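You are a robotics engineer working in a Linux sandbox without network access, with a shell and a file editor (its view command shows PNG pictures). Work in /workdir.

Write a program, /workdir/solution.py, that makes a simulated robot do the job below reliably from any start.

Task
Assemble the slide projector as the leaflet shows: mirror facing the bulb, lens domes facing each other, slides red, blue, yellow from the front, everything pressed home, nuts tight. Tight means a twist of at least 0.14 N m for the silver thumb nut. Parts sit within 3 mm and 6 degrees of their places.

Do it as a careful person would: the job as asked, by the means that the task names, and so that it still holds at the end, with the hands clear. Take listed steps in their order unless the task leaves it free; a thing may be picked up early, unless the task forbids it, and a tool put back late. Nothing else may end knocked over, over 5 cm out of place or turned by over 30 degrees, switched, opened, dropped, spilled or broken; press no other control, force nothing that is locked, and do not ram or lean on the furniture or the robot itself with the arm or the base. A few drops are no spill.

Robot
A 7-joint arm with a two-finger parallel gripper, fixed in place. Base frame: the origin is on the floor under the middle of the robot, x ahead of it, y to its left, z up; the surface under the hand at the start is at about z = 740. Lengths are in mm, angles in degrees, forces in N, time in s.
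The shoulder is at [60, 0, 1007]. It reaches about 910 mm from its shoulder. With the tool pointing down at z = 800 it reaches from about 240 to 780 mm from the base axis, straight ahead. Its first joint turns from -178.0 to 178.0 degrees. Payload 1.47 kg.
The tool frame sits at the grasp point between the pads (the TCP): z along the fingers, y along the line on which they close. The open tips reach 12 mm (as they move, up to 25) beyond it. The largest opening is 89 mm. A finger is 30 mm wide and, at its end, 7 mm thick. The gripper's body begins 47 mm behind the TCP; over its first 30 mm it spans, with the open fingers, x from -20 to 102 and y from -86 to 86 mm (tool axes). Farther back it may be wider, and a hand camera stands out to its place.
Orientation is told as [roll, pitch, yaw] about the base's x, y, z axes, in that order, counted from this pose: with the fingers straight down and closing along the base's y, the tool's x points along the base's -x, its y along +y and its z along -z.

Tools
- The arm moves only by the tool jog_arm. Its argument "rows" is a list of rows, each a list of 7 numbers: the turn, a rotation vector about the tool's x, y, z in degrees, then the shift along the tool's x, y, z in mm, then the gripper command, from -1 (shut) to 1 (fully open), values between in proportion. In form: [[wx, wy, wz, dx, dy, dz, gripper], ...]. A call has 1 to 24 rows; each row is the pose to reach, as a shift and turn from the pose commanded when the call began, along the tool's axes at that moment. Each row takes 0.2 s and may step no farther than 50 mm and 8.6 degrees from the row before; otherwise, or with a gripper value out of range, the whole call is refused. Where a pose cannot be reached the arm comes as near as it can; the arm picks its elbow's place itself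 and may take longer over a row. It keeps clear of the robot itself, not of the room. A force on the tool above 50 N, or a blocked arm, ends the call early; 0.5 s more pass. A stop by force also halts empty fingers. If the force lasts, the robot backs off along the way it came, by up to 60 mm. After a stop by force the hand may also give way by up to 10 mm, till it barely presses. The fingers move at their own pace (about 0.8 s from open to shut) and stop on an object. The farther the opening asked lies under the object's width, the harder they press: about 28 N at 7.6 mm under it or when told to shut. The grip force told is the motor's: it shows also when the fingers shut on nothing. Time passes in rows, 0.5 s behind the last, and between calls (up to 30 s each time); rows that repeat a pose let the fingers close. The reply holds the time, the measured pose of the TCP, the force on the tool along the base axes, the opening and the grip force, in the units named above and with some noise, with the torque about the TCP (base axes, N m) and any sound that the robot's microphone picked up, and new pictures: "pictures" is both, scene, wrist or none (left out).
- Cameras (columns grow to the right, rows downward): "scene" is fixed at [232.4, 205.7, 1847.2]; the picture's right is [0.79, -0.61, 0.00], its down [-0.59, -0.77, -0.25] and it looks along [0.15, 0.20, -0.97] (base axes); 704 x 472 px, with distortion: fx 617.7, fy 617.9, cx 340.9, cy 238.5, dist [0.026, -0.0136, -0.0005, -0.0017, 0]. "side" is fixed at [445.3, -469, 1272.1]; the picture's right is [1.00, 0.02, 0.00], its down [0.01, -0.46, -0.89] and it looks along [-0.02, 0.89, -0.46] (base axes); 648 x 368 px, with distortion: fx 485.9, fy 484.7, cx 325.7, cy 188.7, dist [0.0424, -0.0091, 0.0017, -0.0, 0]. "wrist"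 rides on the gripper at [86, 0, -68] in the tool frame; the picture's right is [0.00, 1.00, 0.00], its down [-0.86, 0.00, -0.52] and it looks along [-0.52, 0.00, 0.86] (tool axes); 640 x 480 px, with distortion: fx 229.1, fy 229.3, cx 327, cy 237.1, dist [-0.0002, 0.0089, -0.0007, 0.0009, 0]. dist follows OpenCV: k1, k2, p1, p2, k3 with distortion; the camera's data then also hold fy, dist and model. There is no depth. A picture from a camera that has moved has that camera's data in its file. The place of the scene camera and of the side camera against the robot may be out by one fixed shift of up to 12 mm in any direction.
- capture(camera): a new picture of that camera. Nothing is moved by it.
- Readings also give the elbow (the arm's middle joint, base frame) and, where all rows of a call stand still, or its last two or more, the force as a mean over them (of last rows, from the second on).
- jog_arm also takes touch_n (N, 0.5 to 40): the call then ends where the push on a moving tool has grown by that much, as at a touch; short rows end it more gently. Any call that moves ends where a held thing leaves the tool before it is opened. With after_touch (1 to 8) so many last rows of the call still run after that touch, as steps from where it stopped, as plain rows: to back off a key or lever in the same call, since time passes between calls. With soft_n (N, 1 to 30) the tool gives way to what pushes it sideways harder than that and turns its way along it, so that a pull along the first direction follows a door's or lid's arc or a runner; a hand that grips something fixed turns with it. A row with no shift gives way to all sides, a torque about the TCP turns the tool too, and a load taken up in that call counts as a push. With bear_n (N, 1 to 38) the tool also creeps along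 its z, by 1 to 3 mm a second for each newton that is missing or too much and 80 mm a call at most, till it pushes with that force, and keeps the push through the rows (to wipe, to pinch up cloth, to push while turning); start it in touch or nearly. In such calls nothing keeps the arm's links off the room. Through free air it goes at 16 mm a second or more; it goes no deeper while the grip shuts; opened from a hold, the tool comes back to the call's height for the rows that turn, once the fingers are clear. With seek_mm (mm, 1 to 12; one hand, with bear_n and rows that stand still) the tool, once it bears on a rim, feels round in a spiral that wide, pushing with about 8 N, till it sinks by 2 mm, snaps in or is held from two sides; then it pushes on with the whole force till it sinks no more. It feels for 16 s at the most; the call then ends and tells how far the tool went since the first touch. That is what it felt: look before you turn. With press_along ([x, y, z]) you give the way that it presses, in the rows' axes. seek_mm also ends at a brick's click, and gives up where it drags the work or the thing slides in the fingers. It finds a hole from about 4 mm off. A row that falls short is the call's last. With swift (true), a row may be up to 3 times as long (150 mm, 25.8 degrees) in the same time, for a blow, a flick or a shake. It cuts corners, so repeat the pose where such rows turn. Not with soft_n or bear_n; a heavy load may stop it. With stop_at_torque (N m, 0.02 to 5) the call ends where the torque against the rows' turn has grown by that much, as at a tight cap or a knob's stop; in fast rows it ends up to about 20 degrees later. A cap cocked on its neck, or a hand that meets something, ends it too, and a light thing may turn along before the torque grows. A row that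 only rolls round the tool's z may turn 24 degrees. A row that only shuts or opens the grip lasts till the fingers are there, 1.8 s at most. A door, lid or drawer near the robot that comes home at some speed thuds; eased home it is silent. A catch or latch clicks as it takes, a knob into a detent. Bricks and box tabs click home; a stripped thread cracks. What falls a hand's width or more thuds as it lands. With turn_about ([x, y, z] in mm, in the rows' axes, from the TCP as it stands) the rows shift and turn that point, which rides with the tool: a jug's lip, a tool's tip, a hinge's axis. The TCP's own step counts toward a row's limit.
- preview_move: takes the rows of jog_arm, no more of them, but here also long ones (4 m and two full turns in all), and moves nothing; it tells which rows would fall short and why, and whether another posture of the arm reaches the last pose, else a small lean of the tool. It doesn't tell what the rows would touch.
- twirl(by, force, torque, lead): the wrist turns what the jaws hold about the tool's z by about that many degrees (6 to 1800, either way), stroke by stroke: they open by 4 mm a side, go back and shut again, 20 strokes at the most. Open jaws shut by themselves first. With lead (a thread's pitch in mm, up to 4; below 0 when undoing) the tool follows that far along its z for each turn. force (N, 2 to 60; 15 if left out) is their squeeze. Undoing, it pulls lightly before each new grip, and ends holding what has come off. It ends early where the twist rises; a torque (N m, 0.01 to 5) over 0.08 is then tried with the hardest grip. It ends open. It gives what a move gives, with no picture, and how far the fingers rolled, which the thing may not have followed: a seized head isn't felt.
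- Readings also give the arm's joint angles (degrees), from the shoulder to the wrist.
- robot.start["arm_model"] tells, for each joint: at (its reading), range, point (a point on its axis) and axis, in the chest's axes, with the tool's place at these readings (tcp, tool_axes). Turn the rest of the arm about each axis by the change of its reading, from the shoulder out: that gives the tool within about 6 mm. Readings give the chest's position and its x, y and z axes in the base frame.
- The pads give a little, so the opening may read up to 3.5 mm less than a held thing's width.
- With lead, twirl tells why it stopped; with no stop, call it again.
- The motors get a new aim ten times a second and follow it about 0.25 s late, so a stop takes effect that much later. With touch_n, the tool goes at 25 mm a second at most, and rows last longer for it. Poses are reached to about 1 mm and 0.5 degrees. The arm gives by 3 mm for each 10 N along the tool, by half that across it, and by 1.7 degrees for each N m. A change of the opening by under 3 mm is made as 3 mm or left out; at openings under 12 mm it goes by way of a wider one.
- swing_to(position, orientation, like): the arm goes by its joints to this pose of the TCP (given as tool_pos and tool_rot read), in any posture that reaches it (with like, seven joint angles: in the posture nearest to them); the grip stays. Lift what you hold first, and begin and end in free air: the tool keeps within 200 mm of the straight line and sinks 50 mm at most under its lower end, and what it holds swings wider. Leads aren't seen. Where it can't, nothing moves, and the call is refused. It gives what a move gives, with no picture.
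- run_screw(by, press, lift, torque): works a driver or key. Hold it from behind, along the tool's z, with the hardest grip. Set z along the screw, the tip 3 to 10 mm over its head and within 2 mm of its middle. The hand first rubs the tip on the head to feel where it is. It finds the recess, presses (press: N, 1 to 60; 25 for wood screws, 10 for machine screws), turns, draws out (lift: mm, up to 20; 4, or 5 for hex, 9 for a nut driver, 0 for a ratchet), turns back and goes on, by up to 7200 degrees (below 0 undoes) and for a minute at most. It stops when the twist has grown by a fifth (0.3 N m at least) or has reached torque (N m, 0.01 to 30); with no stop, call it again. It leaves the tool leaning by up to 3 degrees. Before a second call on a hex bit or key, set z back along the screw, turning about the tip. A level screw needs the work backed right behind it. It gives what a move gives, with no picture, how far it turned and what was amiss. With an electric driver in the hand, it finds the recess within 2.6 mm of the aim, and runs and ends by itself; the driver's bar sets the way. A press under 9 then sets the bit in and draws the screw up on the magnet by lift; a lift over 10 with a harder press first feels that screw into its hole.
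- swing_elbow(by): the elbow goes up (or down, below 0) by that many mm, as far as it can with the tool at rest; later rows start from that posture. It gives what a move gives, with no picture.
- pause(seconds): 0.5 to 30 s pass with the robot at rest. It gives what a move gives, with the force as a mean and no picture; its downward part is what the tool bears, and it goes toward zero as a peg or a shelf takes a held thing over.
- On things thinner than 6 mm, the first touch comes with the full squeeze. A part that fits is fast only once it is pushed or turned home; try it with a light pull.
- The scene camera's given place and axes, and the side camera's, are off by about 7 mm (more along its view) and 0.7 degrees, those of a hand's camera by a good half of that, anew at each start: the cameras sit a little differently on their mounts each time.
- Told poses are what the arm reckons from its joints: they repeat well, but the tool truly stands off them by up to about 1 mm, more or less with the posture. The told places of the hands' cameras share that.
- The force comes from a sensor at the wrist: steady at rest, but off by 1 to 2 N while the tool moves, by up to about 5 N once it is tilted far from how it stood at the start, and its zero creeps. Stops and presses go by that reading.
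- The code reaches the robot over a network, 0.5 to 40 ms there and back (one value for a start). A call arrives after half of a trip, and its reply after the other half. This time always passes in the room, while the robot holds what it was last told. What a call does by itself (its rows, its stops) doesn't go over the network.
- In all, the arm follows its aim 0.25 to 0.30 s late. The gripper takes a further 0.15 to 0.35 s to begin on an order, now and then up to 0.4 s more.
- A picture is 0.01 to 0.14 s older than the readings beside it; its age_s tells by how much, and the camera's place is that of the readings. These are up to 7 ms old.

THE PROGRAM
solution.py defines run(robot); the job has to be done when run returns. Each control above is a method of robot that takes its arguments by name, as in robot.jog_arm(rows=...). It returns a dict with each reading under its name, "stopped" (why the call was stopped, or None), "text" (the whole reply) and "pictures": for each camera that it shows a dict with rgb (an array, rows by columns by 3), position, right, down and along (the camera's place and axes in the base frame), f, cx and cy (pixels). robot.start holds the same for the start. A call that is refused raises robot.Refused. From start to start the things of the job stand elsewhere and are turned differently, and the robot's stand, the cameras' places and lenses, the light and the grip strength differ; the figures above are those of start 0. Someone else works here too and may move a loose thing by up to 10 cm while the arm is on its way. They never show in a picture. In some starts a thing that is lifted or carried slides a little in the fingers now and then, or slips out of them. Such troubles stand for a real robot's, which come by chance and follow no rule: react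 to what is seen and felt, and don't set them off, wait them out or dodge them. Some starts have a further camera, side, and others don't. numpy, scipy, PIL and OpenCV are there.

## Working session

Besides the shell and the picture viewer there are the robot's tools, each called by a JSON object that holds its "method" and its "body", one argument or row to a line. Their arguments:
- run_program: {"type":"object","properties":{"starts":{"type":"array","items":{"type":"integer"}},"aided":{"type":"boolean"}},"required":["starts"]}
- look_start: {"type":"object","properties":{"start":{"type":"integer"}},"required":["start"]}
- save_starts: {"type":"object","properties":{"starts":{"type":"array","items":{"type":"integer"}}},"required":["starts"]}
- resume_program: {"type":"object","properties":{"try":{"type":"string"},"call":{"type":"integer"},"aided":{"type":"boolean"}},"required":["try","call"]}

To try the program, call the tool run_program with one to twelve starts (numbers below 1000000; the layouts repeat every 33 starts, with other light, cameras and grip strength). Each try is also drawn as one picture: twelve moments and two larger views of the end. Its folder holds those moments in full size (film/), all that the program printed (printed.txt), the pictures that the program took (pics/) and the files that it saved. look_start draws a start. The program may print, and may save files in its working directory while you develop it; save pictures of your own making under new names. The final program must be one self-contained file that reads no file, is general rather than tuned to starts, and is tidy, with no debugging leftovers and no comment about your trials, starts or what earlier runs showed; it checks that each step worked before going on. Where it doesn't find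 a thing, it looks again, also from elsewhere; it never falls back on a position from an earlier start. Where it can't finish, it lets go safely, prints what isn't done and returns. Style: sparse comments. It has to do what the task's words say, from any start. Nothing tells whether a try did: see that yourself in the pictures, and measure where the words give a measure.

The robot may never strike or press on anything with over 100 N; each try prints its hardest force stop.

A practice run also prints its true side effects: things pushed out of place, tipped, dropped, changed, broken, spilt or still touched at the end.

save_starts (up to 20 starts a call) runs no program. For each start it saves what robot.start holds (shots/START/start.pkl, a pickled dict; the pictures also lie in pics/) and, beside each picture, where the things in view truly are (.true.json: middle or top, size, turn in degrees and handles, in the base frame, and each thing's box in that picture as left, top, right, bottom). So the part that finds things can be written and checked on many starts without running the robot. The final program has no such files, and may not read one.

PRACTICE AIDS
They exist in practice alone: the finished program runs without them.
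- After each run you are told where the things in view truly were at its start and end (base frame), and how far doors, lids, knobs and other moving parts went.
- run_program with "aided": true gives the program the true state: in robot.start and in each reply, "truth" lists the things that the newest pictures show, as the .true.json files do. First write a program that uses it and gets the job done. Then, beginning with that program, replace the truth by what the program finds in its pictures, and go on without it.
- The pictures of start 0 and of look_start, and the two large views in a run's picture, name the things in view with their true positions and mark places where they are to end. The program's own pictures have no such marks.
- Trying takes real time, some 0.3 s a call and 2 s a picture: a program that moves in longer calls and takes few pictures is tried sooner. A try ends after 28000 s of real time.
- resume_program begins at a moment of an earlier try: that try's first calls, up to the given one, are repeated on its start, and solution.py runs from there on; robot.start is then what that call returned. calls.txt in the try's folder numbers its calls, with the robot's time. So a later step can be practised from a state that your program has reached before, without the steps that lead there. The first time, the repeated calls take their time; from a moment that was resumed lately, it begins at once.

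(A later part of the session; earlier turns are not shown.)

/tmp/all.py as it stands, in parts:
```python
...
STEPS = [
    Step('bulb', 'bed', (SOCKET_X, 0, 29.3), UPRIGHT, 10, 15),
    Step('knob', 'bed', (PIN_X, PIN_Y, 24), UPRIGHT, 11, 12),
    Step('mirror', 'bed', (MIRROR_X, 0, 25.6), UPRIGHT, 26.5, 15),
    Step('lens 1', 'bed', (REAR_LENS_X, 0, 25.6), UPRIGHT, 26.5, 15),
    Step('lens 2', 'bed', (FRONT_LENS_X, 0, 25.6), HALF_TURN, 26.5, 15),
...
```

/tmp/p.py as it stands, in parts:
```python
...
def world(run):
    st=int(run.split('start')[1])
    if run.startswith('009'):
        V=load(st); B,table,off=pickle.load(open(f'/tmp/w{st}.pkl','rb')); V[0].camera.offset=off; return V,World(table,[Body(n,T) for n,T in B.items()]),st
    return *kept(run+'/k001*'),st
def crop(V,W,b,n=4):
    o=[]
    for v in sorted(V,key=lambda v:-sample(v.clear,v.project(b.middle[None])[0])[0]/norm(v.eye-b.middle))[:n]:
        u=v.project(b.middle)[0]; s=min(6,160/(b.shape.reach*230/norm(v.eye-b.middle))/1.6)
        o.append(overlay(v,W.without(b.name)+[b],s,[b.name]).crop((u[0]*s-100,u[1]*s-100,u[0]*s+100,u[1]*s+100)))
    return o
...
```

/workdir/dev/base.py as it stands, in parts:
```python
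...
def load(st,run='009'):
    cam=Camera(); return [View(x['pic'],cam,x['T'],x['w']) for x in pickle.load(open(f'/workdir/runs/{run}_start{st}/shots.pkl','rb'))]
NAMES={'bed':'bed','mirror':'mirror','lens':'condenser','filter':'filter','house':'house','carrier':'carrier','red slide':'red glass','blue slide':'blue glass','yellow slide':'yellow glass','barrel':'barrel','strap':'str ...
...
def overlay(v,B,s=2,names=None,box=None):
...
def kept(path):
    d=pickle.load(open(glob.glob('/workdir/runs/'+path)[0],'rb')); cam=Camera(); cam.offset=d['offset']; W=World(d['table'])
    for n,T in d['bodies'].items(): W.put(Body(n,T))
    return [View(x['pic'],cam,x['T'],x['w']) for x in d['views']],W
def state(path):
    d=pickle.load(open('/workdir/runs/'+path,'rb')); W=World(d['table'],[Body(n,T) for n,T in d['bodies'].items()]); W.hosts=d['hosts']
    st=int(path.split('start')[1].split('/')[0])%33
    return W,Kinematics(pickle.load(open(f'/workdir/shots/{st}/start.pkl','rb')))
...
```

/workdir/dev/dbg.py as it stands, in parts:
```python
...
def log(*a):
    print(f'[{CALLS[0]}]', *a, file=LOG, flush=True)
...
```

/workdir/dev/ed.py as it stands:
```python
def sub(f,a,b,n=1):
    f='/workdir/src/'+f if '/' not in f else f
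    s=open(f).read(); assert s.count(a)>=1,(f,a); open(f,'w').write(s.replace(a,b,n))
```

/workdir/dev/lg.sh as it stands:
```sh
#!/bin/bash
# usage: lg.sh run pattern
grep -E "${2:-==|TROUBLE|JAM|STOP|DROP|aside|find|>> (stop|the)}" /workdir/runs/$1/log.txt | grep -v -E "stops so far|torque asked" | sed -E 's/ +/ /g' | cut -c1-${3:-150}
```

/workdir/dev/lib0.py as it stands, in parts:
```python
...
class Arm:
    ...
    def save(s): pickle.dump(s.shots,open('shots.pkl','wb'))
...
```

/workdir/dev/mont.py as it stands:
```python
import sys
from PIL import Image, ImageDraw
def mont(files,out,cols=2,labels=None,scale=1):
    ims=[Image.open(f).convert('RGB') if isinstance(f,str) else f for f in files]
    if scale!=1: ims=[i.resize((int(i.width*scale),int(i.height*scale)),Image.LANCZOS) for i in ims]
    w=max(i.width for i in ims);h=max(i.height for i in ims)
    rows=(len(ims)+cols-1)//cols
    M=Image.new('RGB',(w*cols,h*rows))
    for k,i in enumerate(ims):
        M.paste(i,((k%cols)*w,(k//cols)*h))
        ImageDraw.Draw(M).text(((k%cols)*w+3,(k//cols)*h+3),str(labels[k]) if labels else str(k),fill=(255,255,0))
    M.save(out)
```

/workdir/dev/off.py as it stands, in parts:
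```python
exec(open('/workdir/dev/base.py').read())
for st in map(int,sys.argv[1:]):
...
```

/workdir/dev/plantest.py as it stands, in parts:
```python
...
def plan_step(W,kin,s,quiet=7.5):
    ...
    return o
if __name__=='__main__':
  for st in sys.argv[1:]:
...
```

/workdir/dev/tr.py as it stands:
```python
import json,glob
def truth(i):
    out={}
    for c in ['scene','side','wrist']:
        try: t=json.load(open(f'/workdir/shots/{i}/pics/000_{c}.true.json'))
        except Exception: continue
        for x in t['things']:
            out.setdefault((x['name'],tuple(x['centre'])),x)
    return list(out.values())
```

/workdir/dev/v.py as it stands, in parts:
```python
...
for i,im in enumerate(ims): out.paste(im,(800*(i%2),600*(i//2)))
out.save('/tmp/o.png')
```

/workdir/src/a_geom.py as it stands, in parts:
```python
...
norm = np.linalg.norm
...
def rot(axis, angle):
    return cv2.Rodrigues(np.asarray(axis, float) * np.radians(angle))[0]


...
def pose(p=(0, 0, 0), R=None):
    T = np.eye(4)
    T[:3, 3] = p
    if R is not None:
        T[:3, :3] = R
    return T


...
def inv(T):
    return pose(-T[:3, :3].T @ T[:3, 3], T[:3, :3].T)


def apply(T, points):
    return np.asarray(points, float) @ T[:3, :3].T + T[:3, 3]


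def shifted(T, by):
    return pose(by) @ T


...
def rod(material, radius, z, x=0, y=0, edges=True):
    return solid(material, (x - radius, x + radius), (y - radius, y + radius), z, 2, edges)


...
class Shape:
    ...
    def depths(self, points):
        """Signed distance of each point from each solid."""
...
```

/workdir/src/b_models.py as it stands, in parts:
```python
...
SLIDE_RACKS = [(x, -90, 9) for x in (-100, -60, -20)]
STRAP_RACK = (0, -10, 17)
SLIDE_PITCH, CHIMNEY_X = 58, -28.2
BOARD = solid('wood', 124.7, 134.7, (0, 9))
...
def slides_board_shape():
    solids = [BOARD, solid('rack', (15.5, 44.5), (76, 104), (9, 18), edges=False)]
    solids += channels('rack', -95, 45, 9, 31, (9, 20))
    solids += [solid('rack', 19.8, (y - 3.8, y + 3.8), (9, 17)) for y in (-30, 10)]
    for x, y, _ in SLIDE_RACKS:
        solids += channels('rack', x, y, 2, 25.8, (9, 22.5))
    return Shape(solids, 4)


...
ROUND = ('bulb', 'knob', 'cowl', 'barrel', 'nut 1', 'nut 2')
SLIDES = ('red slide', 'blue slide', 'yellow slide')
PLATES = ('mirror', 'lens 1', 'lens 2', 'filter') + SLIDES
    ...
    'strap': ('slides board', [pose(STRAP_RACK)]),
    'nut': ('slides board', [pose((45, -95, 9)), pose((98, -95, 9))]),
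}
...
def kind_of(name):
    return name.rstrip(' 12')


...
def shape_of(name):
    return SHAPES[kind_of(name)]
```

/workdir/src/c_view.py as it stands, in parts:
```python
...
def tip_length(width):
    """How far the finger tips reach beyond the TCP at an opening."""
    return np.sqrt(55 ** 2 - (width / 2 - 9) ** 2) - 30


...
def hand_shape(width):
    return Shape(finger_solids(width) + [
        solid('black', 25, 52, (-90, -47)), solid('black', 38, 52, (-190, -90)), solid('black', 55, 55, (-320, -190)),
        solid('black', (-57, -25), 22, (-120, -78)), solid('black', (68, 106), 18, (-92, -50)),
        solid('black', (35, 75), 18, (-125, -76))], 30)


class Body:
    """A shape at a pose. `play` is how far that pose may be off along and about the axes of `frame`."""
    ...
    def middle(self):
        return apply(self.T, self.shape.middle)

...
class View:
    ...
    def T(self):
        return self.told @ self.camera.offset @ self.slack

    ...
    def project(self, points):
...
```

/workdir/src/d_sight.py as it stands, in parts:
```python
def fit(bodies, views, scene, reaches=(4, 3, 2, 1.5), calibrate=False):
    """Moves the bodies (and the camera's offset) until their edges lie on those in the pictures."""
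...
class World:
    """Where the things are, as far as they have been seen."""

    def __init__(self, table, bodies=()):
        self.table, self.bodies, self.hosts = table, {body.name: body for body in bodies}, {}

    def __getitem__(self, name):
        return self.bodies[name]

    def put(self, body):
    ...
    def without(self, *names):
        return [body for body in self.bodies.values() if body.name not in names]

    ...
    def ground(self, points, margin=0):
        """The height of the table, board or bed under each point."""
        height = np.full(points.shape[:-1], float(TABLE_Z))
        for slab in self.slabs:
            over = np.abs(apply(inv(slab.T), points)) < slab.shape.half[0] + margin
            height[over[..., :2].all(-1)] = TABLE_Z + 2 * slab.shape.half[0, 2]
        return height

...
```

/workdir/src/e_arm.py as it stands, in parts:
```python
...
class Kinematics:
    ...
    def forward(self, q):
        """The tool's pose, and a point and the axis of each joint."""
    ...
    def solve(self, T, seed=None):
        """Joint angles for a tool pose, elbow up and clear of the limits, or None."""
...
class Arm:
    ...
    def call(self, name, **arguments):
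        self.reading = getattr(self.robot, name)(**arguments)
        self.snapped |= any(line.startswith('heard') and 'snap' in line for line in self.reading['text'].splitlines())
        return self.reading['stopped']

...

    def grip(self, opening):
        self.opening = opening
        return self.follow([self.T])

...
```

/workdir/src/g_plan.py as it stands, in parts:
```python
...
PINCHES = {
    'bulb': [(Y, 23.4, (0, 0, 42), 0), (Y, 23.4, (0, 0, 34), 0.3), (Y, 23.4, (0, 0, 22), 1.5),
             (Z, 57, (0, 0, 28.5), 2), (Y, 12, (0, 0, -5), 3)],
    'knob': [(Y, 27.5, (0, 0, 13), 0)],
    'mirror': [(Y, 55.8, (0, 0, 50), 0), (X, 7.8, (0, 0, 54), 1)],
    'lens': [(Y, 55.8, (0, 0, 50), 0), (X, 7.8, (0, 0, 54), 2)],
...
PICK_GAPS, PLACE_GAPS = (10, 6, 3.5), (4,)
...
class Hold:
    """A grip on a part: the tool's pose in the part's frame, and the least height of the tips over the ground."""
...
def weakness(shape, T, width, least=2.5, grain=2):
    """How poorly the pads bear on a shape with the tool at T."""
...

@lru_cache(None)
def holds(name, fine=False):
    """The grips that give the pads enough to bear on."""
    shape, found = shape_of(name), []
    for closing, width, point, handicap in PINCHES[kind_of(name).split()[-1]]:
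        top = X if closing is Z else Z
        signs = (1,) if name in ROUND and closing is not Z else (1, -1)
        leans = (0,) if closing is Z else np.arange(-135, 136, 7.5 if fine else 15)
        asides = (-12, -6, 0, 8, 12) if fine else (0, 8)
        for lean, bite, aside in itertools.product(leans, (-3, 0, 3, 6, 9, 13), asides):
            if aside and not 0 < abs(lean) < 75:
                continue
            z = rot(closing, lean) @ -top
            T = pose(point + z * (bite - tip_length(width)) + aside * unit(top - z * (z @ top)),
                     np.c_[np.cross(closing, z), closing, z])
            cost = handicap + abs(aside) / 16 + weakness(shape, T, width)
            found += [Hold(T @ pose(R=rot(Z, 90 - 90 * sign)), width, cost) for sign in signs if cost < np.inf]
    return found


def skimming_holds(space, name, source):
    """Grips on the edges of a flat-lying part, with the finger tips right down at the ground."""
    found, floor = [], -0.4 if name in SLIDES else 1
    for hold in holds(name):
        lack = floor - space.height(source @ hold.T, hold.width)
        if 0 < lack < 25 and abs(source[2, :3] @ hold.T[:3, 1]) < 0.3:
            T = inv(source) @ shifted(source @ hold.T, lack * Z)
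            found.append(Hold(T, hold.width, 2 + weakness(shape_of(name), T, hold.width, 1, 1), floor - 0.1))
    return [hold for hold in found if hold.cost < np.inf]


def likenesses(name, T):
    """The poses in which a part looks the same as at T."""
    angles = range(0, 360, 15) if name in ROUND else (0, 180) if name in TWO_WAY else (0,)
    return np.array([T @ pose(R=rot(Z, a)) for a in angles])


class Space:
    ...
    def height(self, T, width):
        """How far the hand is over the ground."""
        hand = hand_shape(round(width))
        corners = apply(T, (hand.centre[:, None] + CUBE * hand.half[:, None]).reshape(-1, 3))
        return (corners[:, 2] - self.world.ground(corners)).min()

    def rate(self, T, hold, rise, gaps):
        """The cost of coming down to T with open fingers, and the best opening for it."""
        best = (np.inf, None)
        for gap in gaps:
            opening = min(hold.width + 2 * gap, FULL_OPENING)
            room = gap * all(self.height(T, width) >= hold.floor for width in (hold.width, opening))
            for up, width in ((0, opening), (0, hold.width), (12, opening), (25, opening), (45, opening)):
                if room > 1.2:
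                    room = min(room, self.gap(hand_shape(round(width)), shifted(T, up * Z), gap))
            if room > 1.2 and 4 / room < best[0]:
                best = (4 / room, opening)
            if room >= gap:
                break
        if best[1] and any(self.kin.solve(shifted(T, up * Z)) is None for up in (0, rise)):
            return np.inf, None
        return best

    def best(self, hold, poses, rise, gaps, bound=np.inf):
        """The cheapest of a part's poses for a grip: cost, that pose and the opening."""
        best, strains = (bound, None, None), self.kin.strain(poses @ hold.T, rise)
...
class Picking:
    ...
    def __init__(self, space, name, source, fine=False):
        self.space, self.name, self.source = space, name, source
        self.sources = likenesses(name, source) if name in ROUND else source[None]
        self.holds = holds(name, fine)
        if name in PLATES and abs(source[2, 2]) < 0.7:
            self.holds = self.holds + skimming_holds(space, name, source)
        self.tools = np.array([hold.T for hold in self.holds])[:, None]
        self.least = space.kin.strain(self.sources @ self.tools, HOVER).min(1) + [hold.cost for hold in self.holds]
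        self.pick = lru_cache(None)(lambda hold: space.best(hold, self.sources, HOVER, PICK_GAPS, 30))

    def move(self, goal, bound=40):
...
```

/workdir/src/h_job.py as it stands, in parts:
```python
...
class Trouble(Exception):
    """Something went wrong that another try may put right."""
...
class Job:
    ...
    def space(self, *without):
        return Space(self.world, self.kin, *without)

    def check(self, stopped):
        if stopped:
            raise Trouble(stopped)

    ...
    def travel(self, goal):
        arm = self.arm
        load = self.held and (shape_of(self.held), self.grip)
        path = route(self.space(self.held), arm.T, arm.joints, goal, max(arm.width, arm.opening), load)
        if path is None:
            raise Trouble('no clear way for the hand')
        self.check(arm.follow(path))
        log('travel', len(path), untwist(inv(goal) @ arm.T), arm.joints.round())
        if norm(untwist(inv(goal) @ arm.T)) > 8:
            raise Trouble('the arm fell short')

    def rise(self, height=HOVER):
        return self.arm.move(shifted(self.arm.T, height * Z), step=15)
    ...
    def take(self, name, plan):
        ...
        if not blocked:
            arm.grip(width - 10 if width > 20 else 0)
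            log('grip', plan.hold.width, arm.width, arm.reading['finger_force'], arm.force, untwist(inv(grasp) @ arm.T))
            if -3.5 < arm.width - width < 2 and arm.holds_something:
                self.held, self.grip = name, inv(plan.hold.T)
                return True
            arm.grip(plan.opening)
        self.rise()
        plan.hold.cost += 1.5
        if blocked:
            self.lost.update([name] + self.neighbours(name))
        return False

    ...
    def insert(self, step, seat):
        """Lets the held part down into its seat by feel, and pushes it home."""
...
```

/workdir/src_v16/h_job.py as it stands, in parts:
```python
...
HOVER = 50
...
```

{"method": "run_program", "body": {
  "starts": [46,37,38,41]
}}

```text
start 46: the program ran to its end; ended at 2383 s after 949 calls; force stops 0; side effects: none; picture: runs/019_start46/film.png
truly, at the start (base frame, mm): projector bed middle [341.0, 397.0, 788.0], turned 156.0 degrees; black-framed mirror middle [-3.0, 586.0, 779.0], turned -48.0 degrees; condenser lens middle [-35.0, 620.0, 779.0], turned -48.0 degrees; condenser lens middle [32.0, 546.0, 779.0], turned -48.0 degrees; green heat filter middle [64.0, 511.0, 779.0], turned -48.0 degrees; red lamp house middle [79.0, 775.0, 796.0], turned 93.0 degrees; cream slide carrier middle [556.0, 270.0, 770.0], turned -47.0 degrees; red glass slide middle [481.0, 153.0, 774.0], turned -47.0 degrees; blue glass slide middle [508.0, 123.0, 774.0], turned -47.0 degrees; yellow glass slide middle [453.0, 182.0, 774.0], turned -47.0 degrees; black lens barrel middle [687.0, 271.0, 771.0], turned -150.0 degrees; brass strap middle [580.0, 163.0, 761.0], turned -47.0 degrees; projector bulb middle [70.0, 483.0, 761.0], turned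 -138.0 degrees; black chimney cowl middle [149.0, 550.0, 759.0], turned -42.0 degrees; cream tilt knob middle [727.0, 165.0, 758.0], turned -103.0 degrees; silver thumb nut middle [549.0, 72.0, 755.0], turned -47.0 degrees
truly, at the end (base frame, mm): projector bed middle [341.0, 397.0, 788.0], turned 157.0 degrees; black-framed mirror middle [469.0, 341.0, 796.0], turned 157.0 degrees; condenser lens middle [401.0, 370.0, 796.0], turned 157.0 degrees; condenser lens middle [355.0, 391.0, 796.0], turned -23.0 degrees; green heat filter middle [379.0, 380.0, 796.0], turned 157.0 degrees; red lamp house middle [410.0, 367.0, 808.0], turned 156.0 degrees; cream slide carrier middle [315.0, 408.0, 781.0], turned -23.0 degrees; red glass slide middle [465.0, 175.0, 771.0], turned -47.0 degrees; blue glass slide middle [315.0, 408.0, 802.0], turned 157.0 degrees; yellow glass slide middle [452.0, 183.0, 774.0], turned -47.0 degrees; black lens barrel middle [247.0, 437.0, 795.0], turned 157.0 degrees; brass strap middle [562.0, 188.0, 757.0], turned 135.0 degrees; projector bulb middle [436.0, 355.0, 798.0], turned 5.0 degrees; black chimney cowl middle [435.0, 355.0, 856.0], turned -143.0 degrees; cream tilt knob middle [232.0, 497.0, 773.0], turned 56.0 degrees; silver thumb nut middle [240.0, 400.0, 837.0], turned -2.0 degrees
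Not done: strap, red slide, yellow slide

start 37: the program ran to its end; ended at 2118 s after 974 calls; force stops 0; side effects: sp bulb broken; picture: runs/019_start37/film.png
truly, at the start (base frame, mm): projector bed middle [330.0, 321.0, 788.0], turned 122.0 degrees; black-framed mirror middle [29.0, 561.0, 779.0], turned -37.0 degrees; condenser lens middle [-9.0, 589.0, 779.0], turned -37.0 degrees; condenser lens middle [71.0, 529.0, 779.0], turned -37.0 degrees; green heat filter middle [108.0, 501.0, 779.0], turned -37.0 degrees; red lamp house middle [125.0, 716.0, 797.0], turned -126.0 degrees; cream slide carrier middle [591.0, 209.0, 770.0], turned 141.0 degrees; red glass slide middle [456.0, 76.0, 774.0], turned -44.0 degrees; blue glass slide middle [485.0, 48.0, 774.0], turned -44.0 degrees; yellow glass slide middle [428.0, 104.0, 774.0], turned -44.0 degrees; black lens barrel middle [694.0, 301.0, 765.0], turned 179.0 degrees; brass strap middle [555.0, 92.0, 761.0], turned -44.0 degrees; projector bulb middle [146.0, 472.0, 780.0], turned -37.0 degrees; black chimney cowl middle [211.0, 548.0, 759.0], turned 140.0 degrees; cream tilt knob middle [704.0, 42.0, 749.0], turned -13.0 degrees; silver thumb nut middle [529.0, -1.0, 755.0], turned -44.0 degrees
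truly, at the end (base frame, mm): projector bed middle [330.0, 320.0, 788.0], turned 122.0 degrees; black-framed mirror middle [403.0, 201.0, 796.0], turned 122.0 degrees; condenser lens middle [364.0, 263.0, 796.0], turned 122.0 degrees; condenser lens middle [338.0, 306.0, 796.0], turned -58.0 degrees; green heat filter middle [351.0, 285.0, 796.0], turned -58.0 degrees; red lamp house middle [369.0, 255.0, 808.0], turned 121.0 degrees; cream slide carrier middle [315.0, 344.0, 781.0], turned 122.0 degrees; red glass slide middle [365.0, 374.0, 802.0], turned -58.0 degrees; blue glass slide middle [458.0, 88.0, 765.0], turned 7.0 degrees; yellow glass slide middle [426.0, 103.0, 774.0], turned -44.0 degrees; black lens barrel middle [276.0, 407.0, 795.0], turned 121.0 degrees; brass strap middle [542.0, 122.0, 759.0], turned -70.0 degrees; projector bulb middle [-8132.0, 142.0, -59982.0], turned 5.0 degrees; black chimney cowl middle [384.0, 231.0, 856.0], turned 164.0 degrees; cream tilt knob middle [298.0, 465.0, 773.0], turned 91.0 degrees; silver thumb nut middle [249.0, 380.0, 837.0], turned 9.0 degrees
Not done: bulb, strap, blue slide, yellow slide

start 38: the program ran to its end; ended at 2934 s after 1008 calls; force stops 0; side effects: none; picture: runs/019_start38/film.png
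truly, at the start (base frame, mm): projector bed middle [401.0, 438.0, 788.0], turned 49.0 degrees; black-framed mirror middle [138.0, 574.0, 779.0], turned -21.0 degrees; condenser lens middle [94.0, 591.0, 779.0], turned -21.0 degrees; condenser lens middle [188.0, 555.0, 779.0], turned -21.0 degrees; green heat filter middle [231.0, 538.0, 779.0], turned -21.0 degrees; red lamp house middle [186.0, 687.0, 797.0], turned -108.0 degrees; cream slide carrier middle [607.0, 291.0, 770.0], turned -42.0 degrees; red glass slide middle [544.0, 167.0, 774.0], turned -42.0 degrees; blue glass slide middle [573.0, 141.0, 774.0], turned -42.0 degrees; yellow glass slide middle [514.0, 194.0, 774.0], turned -42.0 degrees; black lens barrel middle [708.0, 291.0, 774.0], turned 17.0 degrees; brass strap middle [641.0, 187.0, 761.0], turned -42.0 degrees; projector bulb middle [275.0, 521.0, 780.0], turned -21.0 degrees; black chimney cowl middle [276.0, 613.0, 759.0], turned 152.0 degrees; cream tilt knob middle [751.0, 111.0, 755.0], turned -84.0 degrees; silver thumb nut middle [618.0, 93.0, 755.0], turned -42.0 degrees
truly, at the end (base frame, mm): projector bed middle [401.0, 438.0, 788.0], turned 49.0 degrees; black-framed mirror middle [310.0, 333.0, 796.0], turned 49.0 degrees; condenser lens middle [351.0, 380.0, 794.0], turned 49.0 degrees; condenser lens middle [217.0, 535.0, 779.0], turned -21.0 degrees; green heat filter middle [374.0, 407.0, 796.0], turned -131.0 degrees; red lamp house middle [351.0, 381.0, 808.0], turned 49.0 degrees; cream slide carrier middle [565.0, 326.0, 751.0], turned 145.0 degrees; red glass slide middle [544.0, 168.0, 774.0], turned -42.0 degrees; blue glass slide middle [573.0, 142.0, 774.0], turned -42.0 degrees; yellow glass slide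 middle [514.0, 195.0, 774.0], turned -42.0 degrees; black lens barrel middle [468.0, 514.0, 796.0], turned 49.0 degrees; brass strap middle [615.0, 215.0, 753.0], turned -49.0 degrees; projector bulb middle [333.0, 359.0, 798.0], turned -86.0 degrees; black chimney cowl middle [332.0, 360.0, 856.0], turned -157.0 degrees; cream tilt knob middle [530.0, 511.0, 773.0], turned -27.0 degrees; silver thumb nut middle [491.0, 484.0, 837.0], turned 33.0 degrees
Not done: lens 2, strap, carrier, red slide, blue slide, yellow slide

start 41: the program ran to its end; ended at 1866 s after 888 calls; force stops 0; side effects: none; picture: runs/019_start41/film.png
truly, at the start (base frame, mm): projector bed middle [504.0, 417.0, 788.0], turned -116.0 degrees; black-framed mirror middle [126.0, 596.0, 779.0], turned -44.0 degrees; condenser lens middle [93.0, 628.0, 779.0], turned -44.0 degrees; condenser lens middle [164.0, 559.0, 779.0], turned -44.0 degrees; green heat filter middle [198.0, 526.0, 779.0], turned -44.0 degrees; red lamp house middle [267.0, 757.0, 797.0], turned -138.0 degrees; cream slide carrier middle [767.0, 354.0, 761.0], turned 54.0 degrees; red glass slide middle [573.0, 191.0, 774.0], turned -45.0 degrees; blue glass slide middle [601.0, 163.0, 774.0], turned -45.0 degrees; yellow glass slide middle [544.0, 219.0, 774.0], turned -45.0 degrees; black lens barrel middle [768.0, 248.0, 774.0], turned -46.0 degrees; brass strap middle [672.0, 205.0, 761.0], turned -45.0 degrees; projector bulb middle [232.0, 493.0, 780.0], turned -44.0 degrees; black chimney cowl middle [382.0, 624.0, 759.0], turned -4.0 degrees; cream tilt knob middle [653.0, 50.0, 758.0], turned -137.0 degrees; silver thumb nut middle [643.0, 113.0, 755.0], turned -45.0 degrees
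truly, at the end (base frame, mm): projector bed middle [504.0, 417.0, 788.0], turned -116.0 degrees; black-framed mirror middle [564.0, 541.0, 796.0], turned -116.0 degrees; condenser lens middle [533.0, 476.0, 796.0], turned -116.0 degrees; condenser lens middle [511.0, 431.0, 796.0], turned 64.0 degrees; green heat filter middle [522.0, 454.0, 796.0], turned -116.0 degrees; red lamp house middle [538.0, 485.0, 808.0], turned -116.0 degrees; cream slide carrier middle [492.0, 392.0, 781.0], turned 64.0 degrees; red glass slide middle [440.0, 417.0, 802.0], turned -116.0 degrees; blue glass slide middle [492.0, 392.0, 802.0], turned -116.0 degrees; yellow glass slide middle [528.0, 268.0, 757.0], turned -26.0 degrees; black lens barrel middle [459.0, 325.0, 795.0], turned -116.0 degrees; brass strap middle [463.0, 332.0, 821.0], turned -116.0 degrees; projector bulb middle [549.0, 510.0, 798.0], turned 80.0 degrees; black chimney cowl middle [550.0, 510.0, 856.0], turned -55.0 degrees; cream tilt knob middle [398.0, 312.0, 773.0], turned 115.0 degrees; silver thumb nut middle [496.0, 316.0, 837.0], turned -26.0 degrees
Not done: yellow slide
```

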